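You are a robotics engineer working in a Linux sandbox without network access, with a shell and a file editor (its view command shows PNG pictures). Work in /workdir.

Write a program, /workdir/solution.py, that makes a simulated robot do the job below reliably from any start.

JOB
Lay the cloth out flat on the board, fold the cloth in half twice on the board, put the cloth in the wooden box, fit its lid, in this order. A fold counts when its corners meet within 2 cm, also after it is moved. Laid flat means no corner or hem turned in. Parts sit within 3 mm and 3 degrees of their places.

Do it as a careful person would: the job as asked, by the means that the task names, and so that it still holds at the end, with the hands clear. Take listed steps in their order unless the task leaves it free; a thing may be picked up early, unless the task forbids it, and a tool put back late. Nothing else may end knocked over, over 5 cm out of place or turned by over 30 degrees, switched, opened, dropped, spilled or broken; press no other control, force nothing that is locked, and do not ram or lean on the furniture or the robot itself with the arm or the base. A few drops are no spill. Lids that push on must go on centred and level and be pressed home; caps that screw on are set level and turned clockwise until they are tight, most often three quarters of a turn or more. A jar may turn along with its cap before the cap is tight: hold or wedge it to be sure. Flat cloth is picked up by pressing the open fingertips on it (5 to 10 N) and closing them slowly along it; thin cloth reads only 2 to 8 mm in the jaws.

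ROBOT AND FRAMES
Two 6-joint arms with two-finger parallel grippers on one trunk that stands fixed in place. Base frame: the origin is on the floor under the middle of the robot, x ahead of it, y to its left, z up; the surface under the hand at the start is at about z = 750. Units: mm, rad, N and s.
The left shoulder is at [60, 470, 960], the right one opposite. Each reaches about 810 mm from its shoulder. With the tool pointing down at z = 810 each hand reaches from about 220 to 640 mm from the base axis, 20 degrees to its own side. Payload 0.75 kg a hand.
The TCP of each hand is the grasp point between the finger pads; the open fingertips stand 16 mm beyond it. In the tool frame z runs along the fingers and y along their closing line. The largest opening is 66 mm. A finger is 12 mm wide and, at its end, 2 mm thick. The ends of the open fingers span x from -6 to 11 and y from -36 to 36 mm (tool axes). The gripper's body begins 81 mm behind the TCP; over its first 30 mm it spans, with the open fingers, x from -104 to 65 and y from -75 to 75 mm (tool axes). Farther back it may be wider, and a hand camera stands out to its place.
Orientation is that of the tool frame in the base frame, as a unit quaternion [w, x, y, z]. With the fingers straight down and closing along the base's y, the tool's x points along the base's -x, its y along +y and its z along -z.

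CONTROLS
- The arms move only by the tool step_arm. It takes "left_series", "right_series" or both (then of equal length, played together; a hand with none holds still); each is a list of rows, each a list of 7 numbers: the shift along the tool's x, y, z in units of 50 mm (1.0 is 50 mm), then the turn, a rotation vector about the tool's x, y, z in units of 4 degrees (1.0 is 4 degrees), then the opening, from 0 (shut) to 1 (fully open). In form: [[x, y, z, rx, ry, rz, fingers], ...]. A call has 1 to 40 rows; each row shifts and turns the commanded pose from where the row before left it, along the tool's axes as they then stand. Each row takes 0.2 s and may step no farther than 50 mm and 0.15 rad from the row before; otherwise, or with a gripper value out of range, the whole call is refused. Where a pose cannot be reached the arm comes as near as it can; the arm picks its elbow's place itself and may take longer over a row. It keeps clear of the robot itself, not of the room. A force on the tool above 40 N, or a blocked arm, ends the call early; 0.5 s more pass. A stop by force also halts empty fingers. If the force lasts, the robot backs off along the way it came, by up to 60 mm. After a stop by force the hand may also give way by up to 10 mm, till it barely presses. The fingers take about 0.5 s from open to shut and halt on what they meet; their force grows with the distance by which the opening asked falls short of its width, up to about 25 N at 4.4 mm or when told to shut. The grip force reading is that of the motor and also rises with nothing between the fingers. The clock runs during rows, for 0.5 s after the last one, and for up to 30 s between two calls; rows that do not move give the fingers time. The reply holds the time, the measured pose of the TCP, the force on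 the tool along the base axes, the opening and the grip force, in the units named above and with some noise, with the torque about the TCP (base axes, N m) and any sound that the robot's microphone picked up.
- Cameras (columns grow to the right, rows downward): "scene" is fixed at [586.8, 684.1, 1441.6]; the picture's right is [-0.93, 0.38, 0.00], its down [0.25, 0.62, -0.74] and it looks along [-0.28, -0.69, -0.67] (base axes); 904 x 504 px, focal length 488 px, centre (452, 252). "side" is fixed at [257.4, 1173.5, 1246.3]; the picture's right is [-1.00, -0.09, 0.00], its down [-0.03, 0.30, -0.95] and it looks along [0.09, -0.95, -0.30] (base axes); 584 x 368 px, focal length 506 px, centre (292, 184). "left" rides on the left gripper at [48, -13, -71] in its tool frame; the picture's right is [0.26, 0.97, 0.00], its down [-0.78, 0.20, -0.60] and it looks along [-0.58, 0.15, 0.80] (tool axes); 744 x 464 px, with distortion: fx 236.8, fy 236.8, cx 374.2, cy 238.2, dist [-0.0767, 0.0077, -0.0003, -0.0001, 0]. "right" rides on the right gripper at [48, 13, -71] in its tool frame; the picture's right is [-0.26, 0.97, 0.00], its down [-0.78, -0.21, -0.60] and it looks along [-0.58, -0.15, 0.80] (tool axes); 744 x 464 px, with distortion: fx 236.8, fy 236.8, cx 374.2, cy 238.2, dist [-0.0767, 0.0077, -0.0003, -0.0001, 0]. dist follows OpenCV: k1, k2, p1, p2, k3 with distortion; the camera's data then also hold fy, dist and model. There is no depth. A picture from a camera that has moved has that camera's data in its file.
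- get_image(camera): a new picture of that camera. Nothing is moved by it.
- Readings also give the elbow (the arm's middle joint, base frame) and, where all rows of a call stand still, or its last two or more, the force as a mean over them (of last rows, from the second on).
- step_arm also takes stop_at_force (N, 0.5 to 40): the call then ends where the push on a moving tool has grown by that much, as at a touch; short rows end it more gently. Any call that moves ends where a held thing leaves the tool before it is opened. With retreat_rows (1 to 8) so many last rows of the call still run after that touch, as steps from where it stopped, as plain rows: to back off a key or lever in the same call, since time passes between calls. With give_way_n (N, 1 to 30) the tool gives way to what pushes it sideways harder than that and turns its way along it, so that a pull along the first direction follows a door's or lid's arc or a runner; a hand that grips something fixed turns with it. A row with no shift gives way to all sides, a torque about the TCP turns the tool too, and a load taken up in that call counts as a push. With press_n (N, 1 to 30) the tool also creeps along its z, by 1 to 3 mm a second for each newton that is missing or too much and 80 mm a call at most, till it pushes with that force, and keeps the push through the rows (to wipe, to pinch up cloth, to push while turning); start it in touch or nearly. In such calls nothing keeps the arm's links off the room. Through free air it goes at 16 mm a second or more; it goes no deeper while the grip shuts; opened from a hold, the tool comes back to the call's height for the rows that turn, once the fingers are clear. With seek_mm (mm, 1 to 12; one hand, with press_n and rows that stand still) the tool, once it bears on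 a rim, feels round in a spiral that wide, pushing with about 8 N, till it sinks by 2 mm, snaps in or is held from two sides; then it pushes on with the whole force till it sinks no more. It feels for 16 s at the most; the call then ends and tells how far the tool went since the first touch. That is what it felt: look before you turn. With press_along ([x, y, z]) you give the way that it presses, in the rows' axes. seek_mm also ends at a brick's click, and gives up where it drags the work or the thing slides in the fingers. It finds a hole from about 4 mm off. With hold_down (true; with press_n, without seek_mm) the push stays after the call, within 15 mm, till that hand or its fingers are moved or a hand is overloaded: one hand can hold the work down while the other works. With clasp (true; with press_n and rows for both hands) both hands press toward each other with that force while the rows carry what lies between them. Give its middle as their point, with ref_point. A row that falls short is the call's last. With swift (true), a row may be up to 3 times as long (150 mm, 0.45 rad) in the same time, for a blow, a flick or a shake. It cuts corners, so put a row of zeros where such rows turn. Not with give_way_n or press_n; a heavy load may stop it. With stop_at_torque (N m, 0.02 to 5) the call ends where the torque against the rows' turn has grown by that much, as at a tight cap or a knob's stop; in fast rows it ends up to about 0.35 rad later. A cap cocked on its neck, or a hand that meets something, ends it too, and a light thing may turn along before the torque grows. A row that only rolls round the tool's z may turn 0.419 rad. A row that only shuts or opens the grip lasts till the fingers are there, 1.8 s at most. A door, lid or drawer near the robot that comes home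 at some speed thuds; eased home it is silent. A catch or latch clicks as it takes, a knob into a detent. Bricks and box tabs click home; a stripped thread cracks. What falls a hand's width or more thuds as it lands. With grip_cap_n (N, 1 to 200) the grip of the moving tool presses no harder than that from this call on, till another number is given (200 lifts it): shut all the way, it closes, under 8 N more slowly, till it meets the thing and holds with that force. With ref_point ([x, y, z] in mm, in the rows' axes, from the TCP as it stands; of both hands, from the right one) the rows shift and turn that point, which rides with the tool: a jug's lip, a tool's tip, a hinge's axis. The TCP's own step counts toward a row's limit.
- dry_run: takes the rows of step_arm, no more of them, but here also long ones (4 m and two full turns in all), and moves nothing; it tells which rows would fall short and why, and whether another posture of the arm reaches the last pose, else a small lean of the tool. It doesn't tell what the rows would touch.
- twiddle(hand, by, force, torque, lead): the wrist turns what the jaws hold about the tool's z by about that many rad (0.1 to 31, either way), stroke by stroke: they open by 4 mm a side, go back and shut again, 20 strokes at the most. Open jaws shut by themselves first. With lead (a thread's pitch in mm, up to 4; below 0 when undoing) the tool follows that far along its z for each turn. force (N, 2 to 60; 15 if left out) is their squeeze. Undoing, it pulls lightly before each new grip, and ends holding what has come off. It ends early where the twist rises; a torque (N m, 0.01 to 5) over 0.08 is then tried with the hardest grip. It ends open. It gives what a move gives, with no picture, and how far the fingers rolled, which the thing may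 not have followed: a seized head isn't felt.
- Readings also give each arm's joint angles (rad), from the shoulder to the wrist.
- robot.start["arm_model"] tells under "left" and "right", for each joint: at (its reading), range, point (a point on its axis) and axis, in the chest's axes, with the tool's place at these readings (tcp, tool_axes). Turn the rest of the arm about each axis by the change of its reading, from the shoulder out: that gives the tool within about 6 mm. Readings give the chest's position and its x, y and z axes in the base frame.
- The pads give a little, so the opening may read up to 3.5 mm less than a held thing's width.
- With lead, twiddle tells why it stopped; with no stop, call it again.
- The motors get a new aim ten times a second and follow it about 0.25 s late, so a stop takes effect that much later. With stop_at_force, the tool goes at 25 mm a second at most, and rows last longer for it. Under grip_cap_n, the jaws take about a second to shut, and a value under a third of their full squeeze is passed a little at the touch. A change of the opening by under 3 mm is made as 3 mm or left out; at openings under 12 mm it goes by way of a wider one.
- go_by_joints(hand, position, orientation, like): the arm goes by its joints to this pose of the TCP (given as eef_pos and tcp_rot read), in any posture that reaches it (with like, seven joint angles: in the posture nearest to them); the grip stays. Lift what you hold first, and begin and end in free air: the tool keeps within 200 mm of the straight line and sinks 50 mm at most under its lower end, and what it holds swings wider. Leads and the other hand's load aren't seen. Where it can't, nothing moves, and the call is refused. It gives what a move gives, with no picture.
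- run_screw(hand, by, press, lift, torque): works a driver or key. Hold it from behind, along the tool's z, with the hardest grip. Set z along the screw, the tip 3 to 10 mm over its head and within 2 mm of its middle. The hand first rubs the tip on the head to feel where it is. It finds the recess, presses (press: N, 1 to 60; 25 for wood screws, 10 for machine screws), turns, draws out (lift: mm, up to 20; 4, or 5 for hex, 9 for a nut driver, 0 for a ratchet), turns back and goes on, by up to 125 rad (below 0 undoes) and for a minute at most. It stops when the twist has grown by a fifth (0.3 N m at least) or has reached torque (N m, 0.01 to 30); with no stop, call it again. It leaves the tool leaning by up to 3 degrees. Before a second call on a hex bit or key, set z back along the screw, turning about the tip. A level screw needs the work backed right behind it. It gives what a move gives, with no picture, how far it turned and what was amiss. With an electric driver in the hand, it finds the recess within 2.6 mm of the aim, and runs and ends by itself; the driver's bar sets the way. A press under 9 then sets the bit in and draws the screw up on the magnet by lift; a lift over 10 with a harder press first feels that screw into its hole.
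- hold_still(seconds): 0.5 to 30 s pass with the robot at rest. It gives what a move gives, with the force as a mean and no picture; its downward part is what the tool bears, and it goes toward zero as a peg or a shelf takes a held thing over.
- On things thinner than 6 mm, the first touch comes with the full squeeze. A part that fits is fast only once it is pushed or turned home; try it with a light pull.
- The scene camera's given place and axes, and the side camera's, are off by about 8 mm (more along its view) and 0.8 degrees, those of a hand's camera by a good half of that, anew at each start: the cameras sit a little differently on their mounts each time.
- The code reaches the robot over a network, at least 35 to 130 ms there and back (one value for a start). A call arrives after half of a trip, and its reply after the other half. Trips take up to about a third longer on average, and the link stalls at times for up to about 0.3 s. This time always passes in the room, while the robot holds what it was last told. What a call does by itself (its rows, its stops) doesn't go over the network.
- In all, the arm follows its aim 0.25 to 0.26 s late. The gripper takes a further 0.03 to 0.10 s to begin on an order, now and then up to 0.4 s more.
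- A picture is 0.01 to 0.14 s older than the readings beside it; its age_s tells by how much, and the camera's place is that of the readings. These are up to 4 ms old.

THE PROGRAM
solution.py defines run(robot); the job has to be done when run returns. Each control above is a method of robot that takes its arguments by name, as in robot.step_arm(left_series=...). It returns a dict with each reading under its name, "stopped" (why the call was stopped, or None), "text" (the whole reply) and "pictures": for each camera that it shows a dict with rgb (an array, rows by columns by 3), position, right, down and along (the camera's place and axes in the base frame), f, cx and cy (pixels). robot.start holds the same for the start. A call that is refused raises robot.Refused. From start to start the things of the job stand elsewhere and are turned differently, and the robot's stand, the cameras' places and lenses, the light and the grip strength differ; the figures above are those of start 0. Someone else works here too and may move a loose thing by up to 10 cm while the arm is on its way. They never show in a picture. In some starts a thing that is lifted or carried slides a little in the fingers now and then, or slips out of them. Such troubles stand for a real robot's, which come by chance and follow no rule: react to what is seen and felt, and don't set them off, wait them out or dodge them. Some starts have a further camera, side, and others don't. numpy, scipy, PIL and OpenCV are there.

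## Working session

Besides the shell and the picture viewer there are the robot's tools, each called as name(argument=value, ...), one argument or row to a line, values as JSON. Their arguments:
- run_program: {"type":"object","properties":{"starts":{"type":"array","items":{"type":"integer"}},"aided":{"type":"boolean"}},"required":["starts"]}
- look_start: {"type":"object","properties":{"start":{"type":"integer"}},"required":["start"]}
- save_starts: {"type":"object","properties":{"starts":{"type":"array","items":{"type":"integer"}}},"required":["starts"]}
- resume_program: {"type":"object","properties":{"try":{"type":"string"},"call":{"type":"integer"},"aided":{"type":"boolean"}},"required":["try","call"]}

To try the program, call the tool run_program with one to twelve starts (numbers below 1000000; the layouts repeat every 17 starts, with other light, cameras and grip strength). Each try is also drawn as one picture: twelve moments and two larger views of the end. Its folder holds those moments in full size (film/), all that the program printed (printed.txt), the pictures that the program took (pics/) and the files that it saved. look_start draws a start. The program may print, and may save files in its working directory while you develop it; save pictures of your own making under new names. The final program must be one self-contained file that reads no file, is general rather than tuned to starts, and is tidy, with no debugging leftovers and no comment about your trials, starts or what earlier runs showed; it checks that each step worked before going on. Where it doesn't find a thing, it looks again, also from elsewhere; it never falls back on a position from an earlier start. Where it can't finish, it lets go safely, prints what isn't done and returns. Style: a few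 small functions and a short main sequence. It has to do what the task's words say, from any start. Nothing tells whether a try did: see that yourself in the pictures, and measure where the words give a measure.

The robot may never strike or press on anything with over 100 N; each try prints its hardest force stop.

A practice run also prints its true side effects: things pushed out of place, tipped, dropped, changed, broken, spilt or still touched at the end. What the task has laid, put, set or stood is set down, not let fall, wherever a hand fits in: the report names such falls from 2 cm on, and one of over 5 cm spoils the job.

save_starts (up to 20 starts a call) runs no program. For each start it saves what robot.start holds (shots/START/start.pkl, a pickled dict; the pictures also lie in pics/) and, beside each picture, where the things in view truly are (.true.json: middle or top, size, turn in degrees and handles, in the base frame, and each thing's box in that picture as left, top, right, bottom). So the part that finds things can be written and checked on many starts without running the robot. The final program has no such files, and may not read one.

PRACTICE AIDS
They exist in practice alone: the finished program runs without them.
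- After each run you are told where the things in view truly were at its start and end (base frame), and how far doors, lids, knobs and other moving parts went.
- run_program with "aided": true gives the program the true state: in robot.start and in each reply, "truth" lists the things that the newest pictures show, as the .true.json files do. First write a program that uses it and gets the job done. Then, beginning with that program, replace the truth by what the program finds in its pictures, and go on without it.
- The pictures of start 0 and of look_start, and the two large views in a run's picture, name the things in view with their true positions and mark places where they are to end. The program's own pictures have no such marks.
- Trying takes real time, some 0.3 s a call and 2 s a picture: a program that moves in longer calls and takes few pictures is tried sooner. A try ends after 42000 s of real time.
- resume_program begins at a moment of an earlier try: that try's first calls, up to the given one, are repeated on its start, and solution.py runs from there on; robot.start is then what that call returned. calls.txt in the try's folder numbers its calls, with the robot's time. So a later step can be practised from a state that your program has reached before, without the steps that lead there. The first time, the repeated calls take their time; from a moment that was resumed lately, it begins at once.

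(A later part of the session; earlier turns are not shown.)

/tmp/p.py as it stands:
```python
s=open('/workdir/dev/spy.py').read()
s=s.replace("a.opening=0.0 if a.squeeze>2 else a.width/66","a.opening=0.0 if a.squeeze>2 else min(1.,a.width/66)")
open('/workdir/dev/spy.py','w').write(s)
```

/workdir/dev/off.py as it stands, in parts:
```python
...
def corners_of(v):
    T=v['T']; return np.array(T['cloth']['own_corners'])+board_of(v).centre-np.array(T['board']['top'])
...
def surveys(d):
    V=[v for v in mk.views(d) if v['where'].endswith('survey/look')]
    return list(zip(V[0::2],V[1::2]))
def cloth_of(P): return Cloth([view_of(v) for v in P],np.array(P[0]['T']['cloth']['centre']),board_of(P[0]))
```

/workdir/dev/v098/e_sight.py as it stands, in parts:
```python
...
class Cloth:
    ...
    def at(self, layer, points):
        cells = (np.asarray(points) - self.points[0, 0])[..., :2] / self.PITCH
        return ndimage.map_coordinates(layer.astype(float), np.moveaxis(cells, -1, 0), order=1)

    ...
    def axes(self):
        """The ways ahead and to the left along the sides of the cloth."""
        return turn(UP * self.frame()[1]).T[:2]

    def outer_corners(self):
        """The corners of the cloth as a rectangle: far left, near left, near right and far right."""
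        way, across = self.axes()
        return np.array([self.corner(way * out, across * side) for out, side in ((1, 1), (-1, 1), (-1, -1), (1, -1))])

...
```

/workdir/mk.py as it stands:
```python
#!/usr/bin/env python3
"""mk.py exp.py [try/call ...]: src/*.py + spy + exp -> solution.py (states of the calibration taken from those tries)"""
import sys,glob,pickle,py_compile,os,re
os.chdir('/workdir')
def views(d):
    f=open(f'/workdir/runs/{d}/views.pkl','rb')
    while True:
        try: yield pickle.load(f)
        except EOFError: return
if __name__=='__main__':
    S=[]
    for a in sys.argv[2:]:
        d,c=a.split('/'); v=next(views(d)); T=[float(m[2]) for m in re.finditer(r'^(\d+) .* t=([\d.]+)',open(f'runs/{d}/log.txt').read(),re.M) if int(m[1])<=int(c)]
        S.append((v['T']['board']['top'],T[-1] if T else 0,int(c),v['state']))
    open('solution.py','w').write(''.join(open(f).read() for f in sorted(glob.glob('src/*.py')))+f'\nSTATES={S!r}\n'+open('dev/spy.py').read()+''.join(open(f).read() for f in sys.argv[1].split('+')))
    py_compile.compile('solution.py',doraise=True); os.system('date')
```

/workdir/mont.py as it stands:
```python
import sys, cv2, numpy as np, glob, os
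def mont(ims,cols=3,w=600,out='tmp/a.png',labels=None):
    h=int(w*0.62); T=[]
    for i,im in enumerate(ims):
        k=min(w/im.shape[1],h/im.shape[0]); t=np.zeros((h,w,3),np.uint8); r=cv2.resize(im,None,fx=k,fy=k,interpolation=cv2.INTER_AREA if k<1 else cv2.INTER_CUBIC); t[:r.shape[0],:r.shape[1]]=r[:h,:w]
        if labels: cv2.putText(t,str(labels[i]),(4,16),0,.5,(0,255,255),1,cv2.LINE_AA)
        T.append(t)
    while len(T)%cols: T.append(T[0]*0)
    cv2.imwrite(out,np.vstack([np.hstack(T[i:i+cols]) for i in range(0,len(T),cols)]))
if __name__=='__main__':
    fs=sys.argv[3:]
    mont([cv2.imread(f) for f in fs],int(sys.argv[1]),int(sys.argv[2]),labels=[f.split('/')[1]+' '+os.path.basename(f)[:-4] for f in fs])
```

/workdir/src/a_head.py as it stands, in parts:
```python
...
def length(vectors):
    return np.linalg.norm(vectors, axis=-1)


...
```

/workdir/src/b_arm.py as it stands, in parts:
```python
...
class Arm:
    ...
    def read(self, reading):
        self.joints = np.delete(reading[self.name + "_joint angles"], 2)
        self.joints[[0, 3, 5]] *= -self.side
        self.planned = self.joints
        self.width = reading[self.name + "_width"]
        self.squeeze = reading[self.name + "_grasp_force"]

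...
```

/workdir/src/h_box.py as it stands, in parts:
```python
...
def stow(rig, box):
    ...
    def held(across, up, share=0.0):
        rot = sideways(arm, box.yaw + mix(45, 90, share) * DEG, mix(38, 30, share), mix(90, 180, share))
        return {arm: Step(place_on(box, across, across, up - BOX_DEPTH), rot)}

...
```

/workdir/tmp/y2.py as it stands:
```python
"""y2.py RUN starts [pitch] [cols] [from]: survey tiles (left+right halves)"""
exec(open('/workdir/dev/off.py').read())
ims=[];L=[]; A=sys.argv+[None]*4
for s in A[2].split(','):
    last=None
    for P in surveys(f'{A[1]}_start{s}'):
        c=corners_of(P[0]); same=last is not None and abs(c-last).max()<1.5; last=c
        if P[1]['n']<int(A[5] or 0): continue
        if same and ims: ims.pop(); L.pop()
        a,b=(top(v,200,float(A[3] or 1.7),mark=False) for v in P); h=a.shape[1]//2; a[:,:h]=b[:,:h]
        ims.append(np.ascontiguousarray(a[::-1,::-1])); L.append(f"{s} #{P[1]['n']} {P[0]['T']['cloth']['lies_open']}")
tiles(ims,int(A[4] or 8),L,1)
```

View /workdir/tmp/a.png

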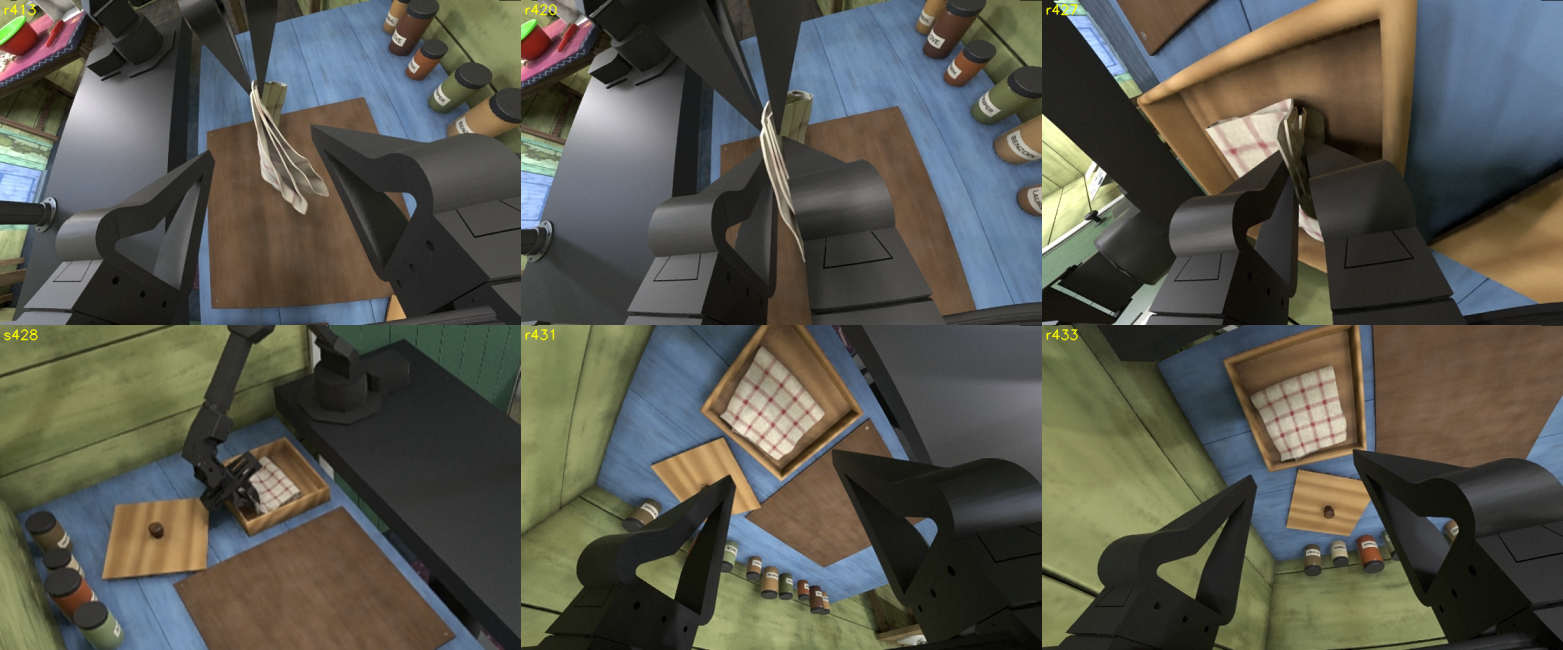

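```bash
cd /workdir && sed -i 's/mix(45, 90, share) \* DEG/mix(42, 80, share) * DEG/' src/h_box.py; ./pz 098 | grep -E "^[0-9]+:" | sed -E 's/!the_fingers_did_not_catch_the_cloth/!miss/g; s/!a_hand_lost_its_hold/!lost/g; s/!a_hand_fell_short/!short/g; s/!going_on_from_the_pose_as_read:_it_found/!anch/g; s/\|.*t=/t=/; s/!stopped_in_row[^ ]*/!stop/g; s/ G[0-9].*//' | cut -c1-260; grep -h -B1 -A3 "left the tool" runs/098_start5/log.txt | grep -vE "cloth \[|^--" | sed -E 's/ e=\[[^]]*\]//; s/ +/ /g; s/ lean.*//' | cut -c1-150 | head -40
```

```text
0: 21 SH 38 !miss 31 SH 41 !miss 40 ST 76 HE 83 SL 86 cr 73 PU 88 cl 79 PU 91 PU 93 PU 92 92 TU 90 SL 90 cr 75 PU 92 cl 81 PU 91 PU 92 PU 93 PU 95 t=735
1: 24 SH 35 ST 75 HE 94 SL 97 cr 94 PU 98 PU 100 100 100 100 100 SL !stop 92 SL !stop 91 SL !stop 91 91 92 SL 94 cr 91 PU 99 99 99 99 99 SL !stop 93 SL !stop 92 SL !stop 90 90 90 SL 93 SL 94 cr 85 PU 98 98 98 98 98 SL !stop 92 SL !stop 90 SL !stop 88 88 88 SL 
3: 19 SH 33 HE 37 HE 89 SL 92 cr 83 PU 90 cl 79 PU 91 PU 91 91 SL !stop 88 SL 93 TU 91 SL 93 cr 79 PU 96 cl 85 PU !anch 96 PU 97 97 97 97 SL 93 SL 94 94 93 SL 95 cl !anch 85 PU 96 PU 97 t=759
5: 22 SH 24 ST 76 !lost 38 !miss 31 SH 33 ST 68 !short 68 !lost 31 ST 43 SH 27 !miss 23 ST 38 ST 75 HE 82 SL 88 cr 76 PU 87 cl 83 PU 90 PU 90 t=756
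6: 20 SH 18 SH 48 !miss 46 ST 48 ST 95 cr 85 PU 98 98 98 98 98 SL 98 SL 100 100 SL 99
7: 21 SH 33 HE 89 SL 88 cr 68 PU 68 cl 59 PU 70 PU 74 PU 76 PU 79 79 TU 71 SL 73 cr 71 PU 81 cl 80 PU 92 PU 93 PU 94 PU 95 95 TU 96 SL 95 cr 88 PU 98 t=667
8: 21 SH 25 ST 45 !the_way_is_out_of_the_left_hand's_reach 44 ST 83 cr 80 PU 91 SL 94 cl 89 PU 96 PU 98 PU 98 98 98 98 98 SL 98 98 SL 95
9: 27 SH 21 SH 37 !lost 28 ST 51 HE 94 cl 86 PU !anch 99 99 TU 93 SL 96 cr 92 PU 97 PU 97 97 97 97 SL 98 SL 98 98 SL 96
10: 22 SH 45 ST 52 ST 49 ST 76 HE 83 SL 89 cr 79 PU 91 SL 92 cl 81 PU 95 PU 95 95 TU 90 SL 93 cr 85 PU 97 PU 98 98 98 98 SL 99 99 99 99 99 99 99 99 SL 95
11: 22 SH 46 !lost 30 ST 64 HE 98 98 98 98 98 98 SL 95
14: 24 SH 36 ST 67 ST 79 cr 72 PU 87 cl 81 PU 97 97 97 97 97 SL 98 98 98 SL 100 cl 95 PU 101 101 101 101 101 SL 95 95 95 SL 99 cl 92 PU 100 100 100 100 100 SL 97 97 97 SL 100 cl 96 PU 102 102 102 102 102 SL 96 96 96 SL 101 cl 95 PU 101 101 101 101 101 SL 97 97
16: 22 SH 40 ST 46 !miss 44 ST 45 ST 43 SH 35 ST 47 ST 46 ST 49 ST 43 SH 31 ST 82 cr !anch 77 PU 82 SL 79 cl 70 PU 82 PU 85 PU 84 PU 83 t=720
106 spread/stretch_out/pinch/press t=231.9 stopped in row 9 (right hand): the held thing left the tool; the commanded pose is now the measured one
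 l [268.8 125.4 737.6] F=[1.3, -1.8, 3.1] w=28.8 g=1.0
 r [393.9 -88. 740.9] F=[0.4, 0.4, 6.0] w=29.8 g=2.5
 r [ 253. -133.3 742. ] F=[-4.0, -4.1, 5.4] w=65.4 g=0.1
139 spread/stretch_out/pinch/press t=318.0 stopped in row 9 (left hand): the held thing left the tool; the commanded pose is now the measured one
 l [256. 124.2 737.7] F=[1.1, -1.1, 3.2] w=29.1 g=0.6
 r [ 248.1 -132.7 742.4] F=[-1.2, -3.0, 7.4] w=54.7 g=18.8
 r [ 560.4 -181. 739.3] F=[-3.3, -1.7, 9.9] w=65.4 g=0.0
227 spread/stretch_out/pinch/press t=519.5 stopped in row 8 (left hand): the held thing left the tool; the commanded pose is now the measured one
 l [390.3 -36.7 741.9] F=[0.2, 0.5, -0.6] w=32.3 g=0.2
 r [ 561.1 -180.1 740.8] F=[4.9, 2.3, 5.2] w=35.4 g=2.7
```

```bash
cd /workdir && cat > tmp/q1.py <<'E'
"""calls before each TROUBLE"""
import sys,glob,re
for d in sorted(glob.glob(f'/workdir/runs/{sys.argv[1]}_*')):
    C=re.split(r'\n(?=\d+ |##)',open(d+'/log.txt').read())
    for i,c in enumerate(C):
        if c.startswith('## TROUBLE') and re.search(sys.argv[2],C[i-1]+C[i-2]):
            print('==',d.split('start')[1])
            for c in [c for c in C[max(0,i-14):i] if 'go_by' not in c and ' pic ' not in c][-int(sys.argv[3]):]:
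                h=c.split('\n')[0]; h=re.sub(r'\S*/(\w+/\w+)',r'\1',h); h=re.sub(r' t=\S+|stopped in |; the comm.*|the ','',h)
                print(' ',re.sub(' +',' ',h)[:75],*[f"{m[1]}({','.join(str(int(float(x))) for x in m[2].split())}) w{m[3]} g{m[4]}" for m in re.finditer(r'\n +([lr]) \[([^]]*)\].* w=(\S+) g=(\S+)',c)])
E
python tmp/q1.py 098 'lay_flat|stretch_out|shake' 5 | cut -c1-170
```

```text
== 0
  46 stretch_out/pinch  r(329,-150,783) w66.0 g0.1
  47 stretch_out/pinch  r(342,-165,759) w66.0 g0.0
  48 pinch/press  r(342,-165,751) w65.7 g0.1
  49 pinch/press  r(355,-177,749) w0.0 g19.8
  51 stretch_out/pinch  r(356,-176,782) w66.0 g0.0
== 0
  82 stretch_out/pinch  r(377,-128,783) w65.4 g0.0
  83 stretch_out/pinch  r(378,-127,759) w65.4 g0.1
  84 pinch/press  r(379,-128,751) w64.5 g0.0
  85 pinch/press  r(390,-128,750) w0.6 g25.0
  87 stretch_out/pinch  r(392,-128,782) w65.7 g0.0
== 11
  37 pinch/press  l(263,155,751) w65.9 g0.3 r(371,-114,754) w65.1 g0.1
  38 pinch/press row 13 (left hand): held thing left tool l(254,147,752) w14.3 g0.0 r(370,-114,754) w15.4 g1.5
  39 pinch/press  l(254,145,749) w2.4 g21.9 r(370,-114,754) w0.8 g22.6
  42 stretch_out/carry  l(265,157,956) w2.4 g22.0 r(370,-115,954) w0.8 g22.2
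  43 draw_taut/carry  l(400,131,1082) w2.4 g22.1 r(400,-129,1082) w0.5 g22.4
== 16
  69 stretch_out/pinch  r(250,-147,775) w65.7 g0.0
  70 stretch_out/pinch  r(250,-150,750) w65.7 g0.0
  71 pinch/press  r(250,-150,742) w65.5 g0.1
  72 pinch/press  r(266,-156,741) w0.0 g19.7
  74 stretch_out/pinch  r(267,-153,774) w65.6 g0.1
== 5
  53 stretch_out/pinch  l(267,-120,855) w65.9 g0.0 r(548,-97,852) w65.9 g0.0
  54 stretch_out/pinch  l(270,-119,753) w65.9 g0.1 r(551,-92,754) w65.9 g0.0
  55 pinch/press  l(271,-121,742) w65.9 g0.1 r(551,-93,743) w65.9 g0.1
  56 pinch/press  l(276,-124,741) w12.2 g20.7 r(551,-94,741) w1.1 g14.1
  59 stretch_out/carry  l(270,-116,943) w12.0 g20.1 r(549,-96,942) w0.6 g33.5
== 5
  79 stretch_out/pinch  r(306,-256,774) w65.8 g0.0
  80 stretch_out/pinch  r(307,-254,750) w65.8 g0.0
  81 pinch/press  r(307,-254,742) w65.8 g0.1
  82 pinch/press  r(317,-257,741) w0.0 g14.1
  84 stretch_out/pinch  r(319,-255,773) w65.9 g0.1
== 5
  ## flat? 0.68
  122 stretch_out/pinch  l(452,165,852) w65.9 g0.0 r(254,128,852) w65.6 g0.0
  123 stretch_out/pinch  l(453,164,763) w65.9 g0.1 r(256,130,781) w65.6 g0.1
  126 stretch_out/pinch  l(453,165,762) w65.9 g0.1 r(258,133,795) w65.6 g0.1
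  129 stretch_out/pinch  l(453,165,777) w65.9 g0.0 r(260,135,816) w65.6 g0.0
== 5
  137 stretch_out/pinch  l(263,130,751) w65.9 g0.1 r(252,-133,750) w65.6 g0.1
  138 pinch/press  l(262,132,736) w65.9 g0.1 r(253,-133,742) w65.4 g0.1
  139 pinch/press row 9 (left hand): held thing left tool l(256,124,737) w29.1 g0.6 r(248,-132,742) w54.7 g18.8
  140 pinch/press  l(257,126,737) w2.6 g20.5 r(248,-132,742) w54.7 g18.6
  143 stretch_out/carry  l(261,132,943) w2.6 g20.6 r(252,-135,940) w0.0 g0.2
== 5
  193 stretch_out/pinch  r(393,-169,774) w65.9 g0.1
  194 stretch_out/pinch  r(393,-170,749) w65.9 g0.1
  195 pinch/press  r(394,-170,742) w65.6 g0.1
  196 pinch/press  r(406,-176,740) w0.0 g25.8
  198 stretch_out/pinch  r(406,-176,774) w65.8 g0.0
== 6
  62 stretch_out/pinch  r(373,-151,784) w66.1 g0.1
  63 stretch_out/pinch  r(379,-157,761) w66.1 g0.0
  64 pinch/press  r(380,-156,753) w65.5 g0.0
  65 pinch/press  r(393,-164,752) w0.0 g15.5
  67 stretch_out/pinch  r(394,-162,786) w65.9 g0.0
== 8
  ## DO stretch 242 [1.9, 3.4] 1
  52 stretch_out/grip  l(537,173,742) w65.8 g0.1 r(538,-70,739) w66.0 g0.0
  53 find_cloth/survey  l(403,241,1101) w65.8 g0.1 r(401,-137,1102) w66.0 g0.1
  ## flat? 0.45
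  56 stretch_out/pinch  l(553,157,847) w65.8 g0.0 r(353,-22,845) w66.0 g0.1
== 9
  59 stretch_out/pinch  r(377,-139,762) w65.6 g0.0
  60 pinch/press  r(377,-138,753) w65.5 g0.0
  61 pinch/press  r(366,-125,752) w1.4 g27.1
  64 stretch_out/carry  l(402,229,953) w2.7 g27.0 r(374,-137,954) w1.4 g27.7
  65 draw_taut/carry row 15 (right hand): held thing left tool l(401,156,1049) w2.7 g27.0 r(395,-132,1048) w0.0 g21.1
```

```bash
cd /workdir && python tmp/y2.py 098 7,10,8 1.8 9 45
```

```text
(no output)
```

View /workdir/tmp/a.png

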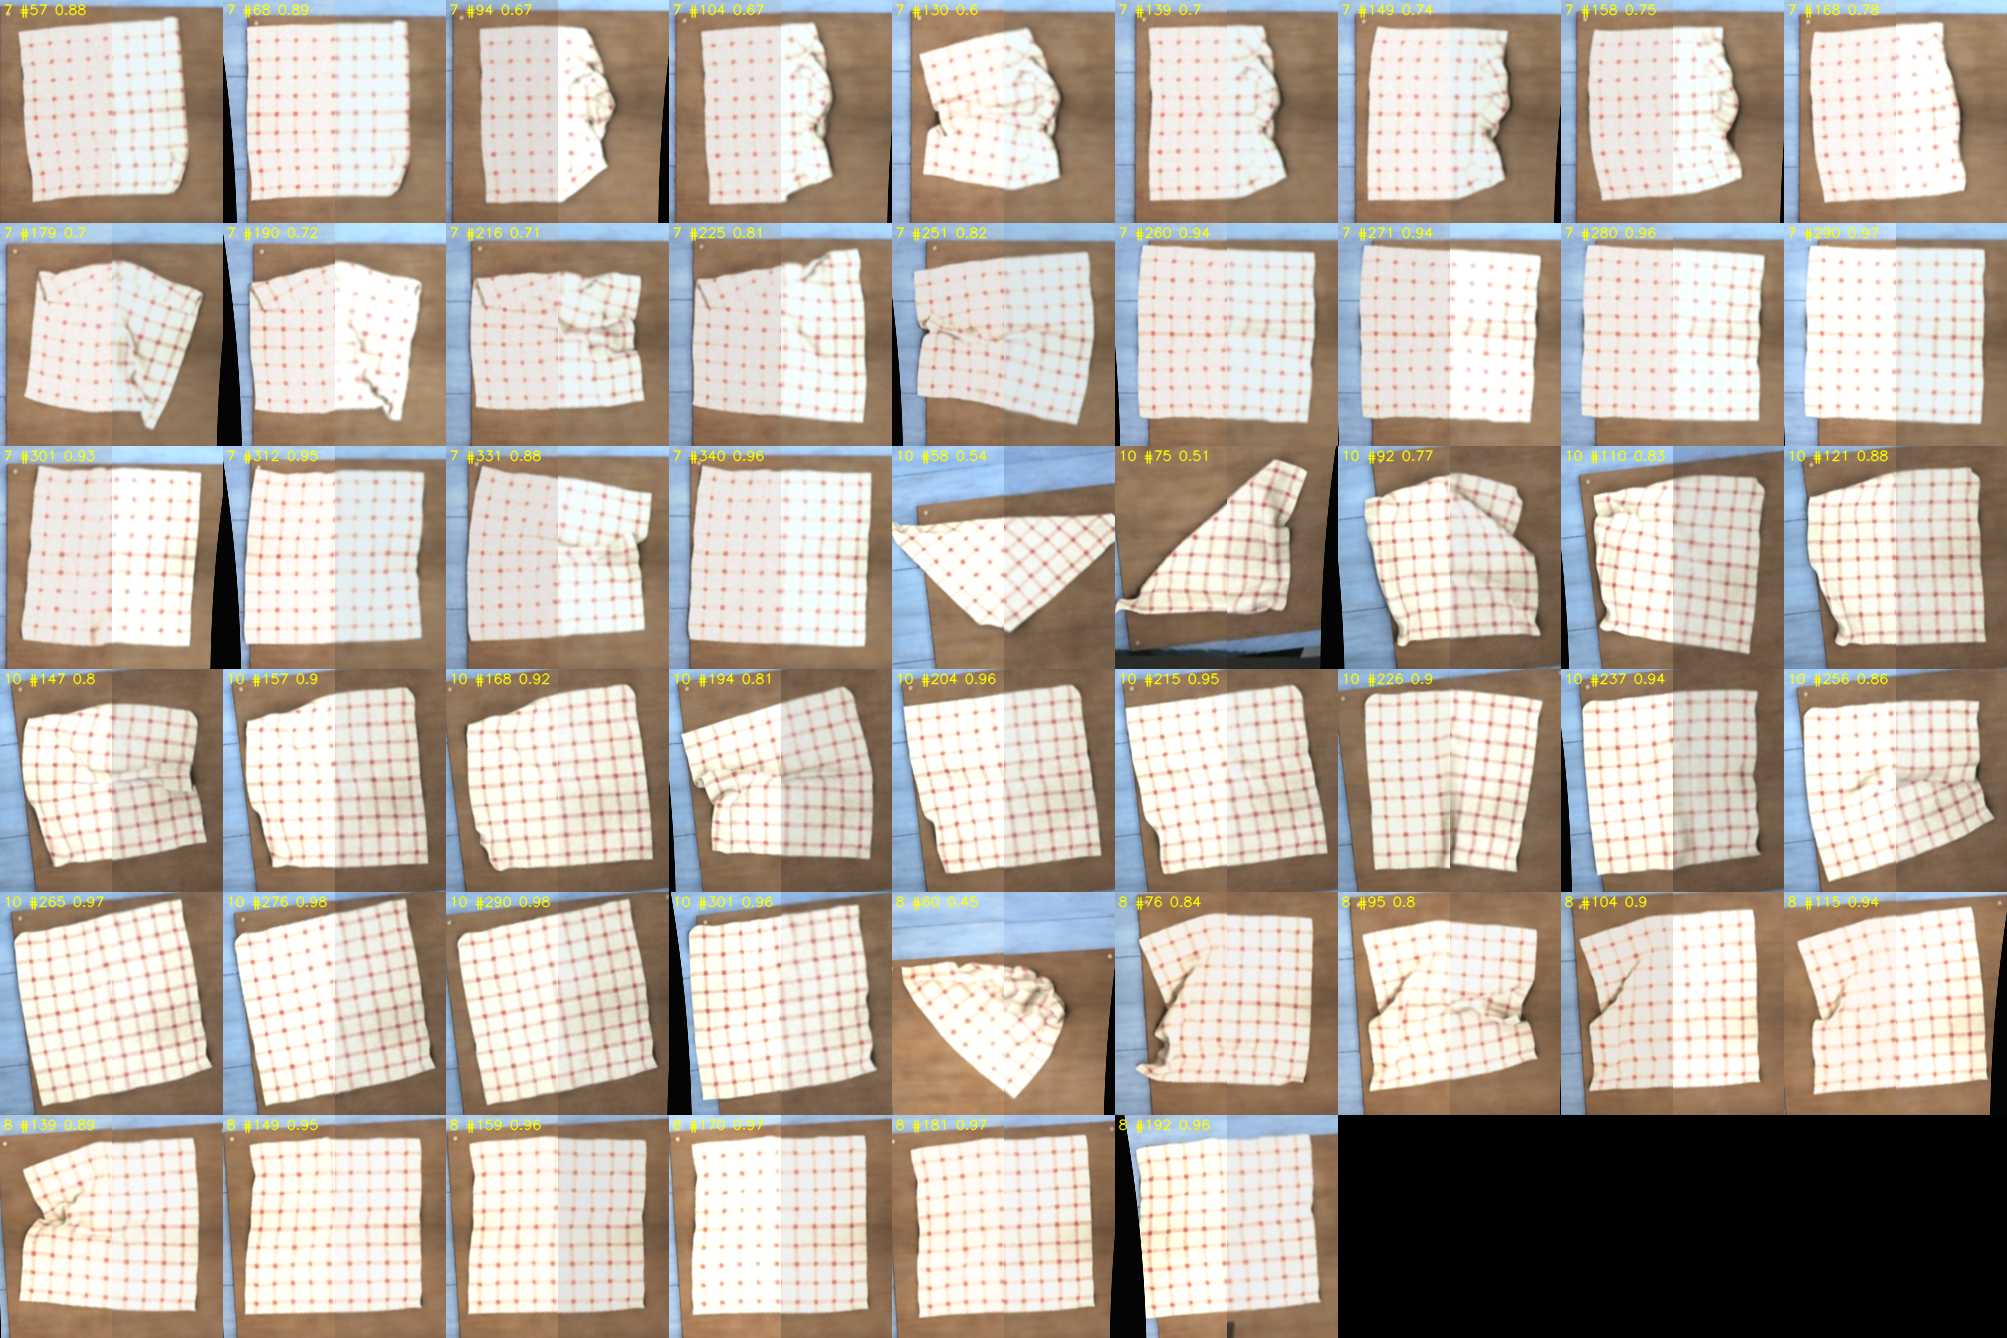

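```bash
cd /workdir && cat > tmp/q2.py <<'E'
exec(open('/workdir/dev/off.py').read())
from multiprocessing import Pool
def f(d):
    R=[];last=None
    for P in surveys(d):
        c=corners_of(P[0])
        if P[0]['T']['cloth']['lies_open']<.93 or (last is not None and abs(c-last).max()<1.5): continue
        last=c; C=cloth_of(P); O=C.outer_corners(); w,a=C.axes()
        for k,(o,(s,t)) in enumerate(zip(O,((1,1),(-1,1),(-1,-1),(1,-1)))):
            n=c[length(c-o).argmin()]; D=(w*s+a*t)/2**.5; g=np.arange(.5,16); pts=np.array([o-w*s*i-a*t*j for i in g for j in g if i+j<16])
            R.append((d,P[1]['n'],k,(o-n)@D,n[2]-o[2],length(C.cells-o).min(),1-C.at(C.mask,pts).mean()))
    return R
D=[d.split('/')[-1] for r in ('091','098','080') for d in glob.glob(f'/workdir/runs/{r}_*')]
R=sum(Pool(8).map(f,D),[]); pickle.dump(R,open('/workdir/tmp/ears.pkl','wb'))
A=np.array([r[3:] for r in R])
for lo,hi in ((-99,8),(8,12),(12,16),(16,30),(30,99)):
    m=(A[:,0]>=lo)&(A[:,0]<hi); print(lo,hi,m.sum(),'gap',np.percentile(A[m,2],[2,10,50,90,98]),'miss',np.percentile(A[m,3]*100,[2,10,50,90,98]).round())
E
nproc; time python tmp/q2.py
```

```text
2
-99 8 772 gap [0.6 1.5 3.7 5.9 7.7] miss [ 0.  5. 21. 48. 65.]
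8 12 63 gap [ 2.9  4.6  9.9 11.5 12. ] miss [18. 30. 87. 97. 98.]
12 16 36 gap [ 1.7  6.4 11.5 12.9 14.1] miss [  6.  39.  98. 100. 100.]
16 30 25 gap [ 6.7  8.8 14.6 18.  19.2] miss [ 63.  74. 100. 100. 100.]
30 99 12 gap [11.6 12.4 20.6 22.5 23.2] miss [ 96.  99. 100. 100. 100.]
real	0m7.976s
user	0m12.902s
sys	0m0.912s
```

```bash
cd /workdir && wc -l src/*.py && cat dev/p.py && cat dev/e20.py
```

```text
   87 src/a_head.py
  130 src/b_arm.py
  131 src/c_view.py
  157 src/d_rig.py
  128 src/e_sight.py
  416 src/f_cloth.py
  183 src/g_fold.py
  143 src/h_box.py
   46 src/i_main.py
 1421 total
P={'rounds':18,'tries':1,'until':650,'gap':.045,'path':((80,46,14),(120,46,20),(155,46,25)),'depth':21,'d':95,'inside':33,'deep':13}
def run(robot):
    spy=Spy(robot); rig=attach(spy,Rig(spy))
    try: main(rig)
    except Exception: import traceback; spy.say(traceback.format_exc()[-700:])
    print(' '*3000)
```

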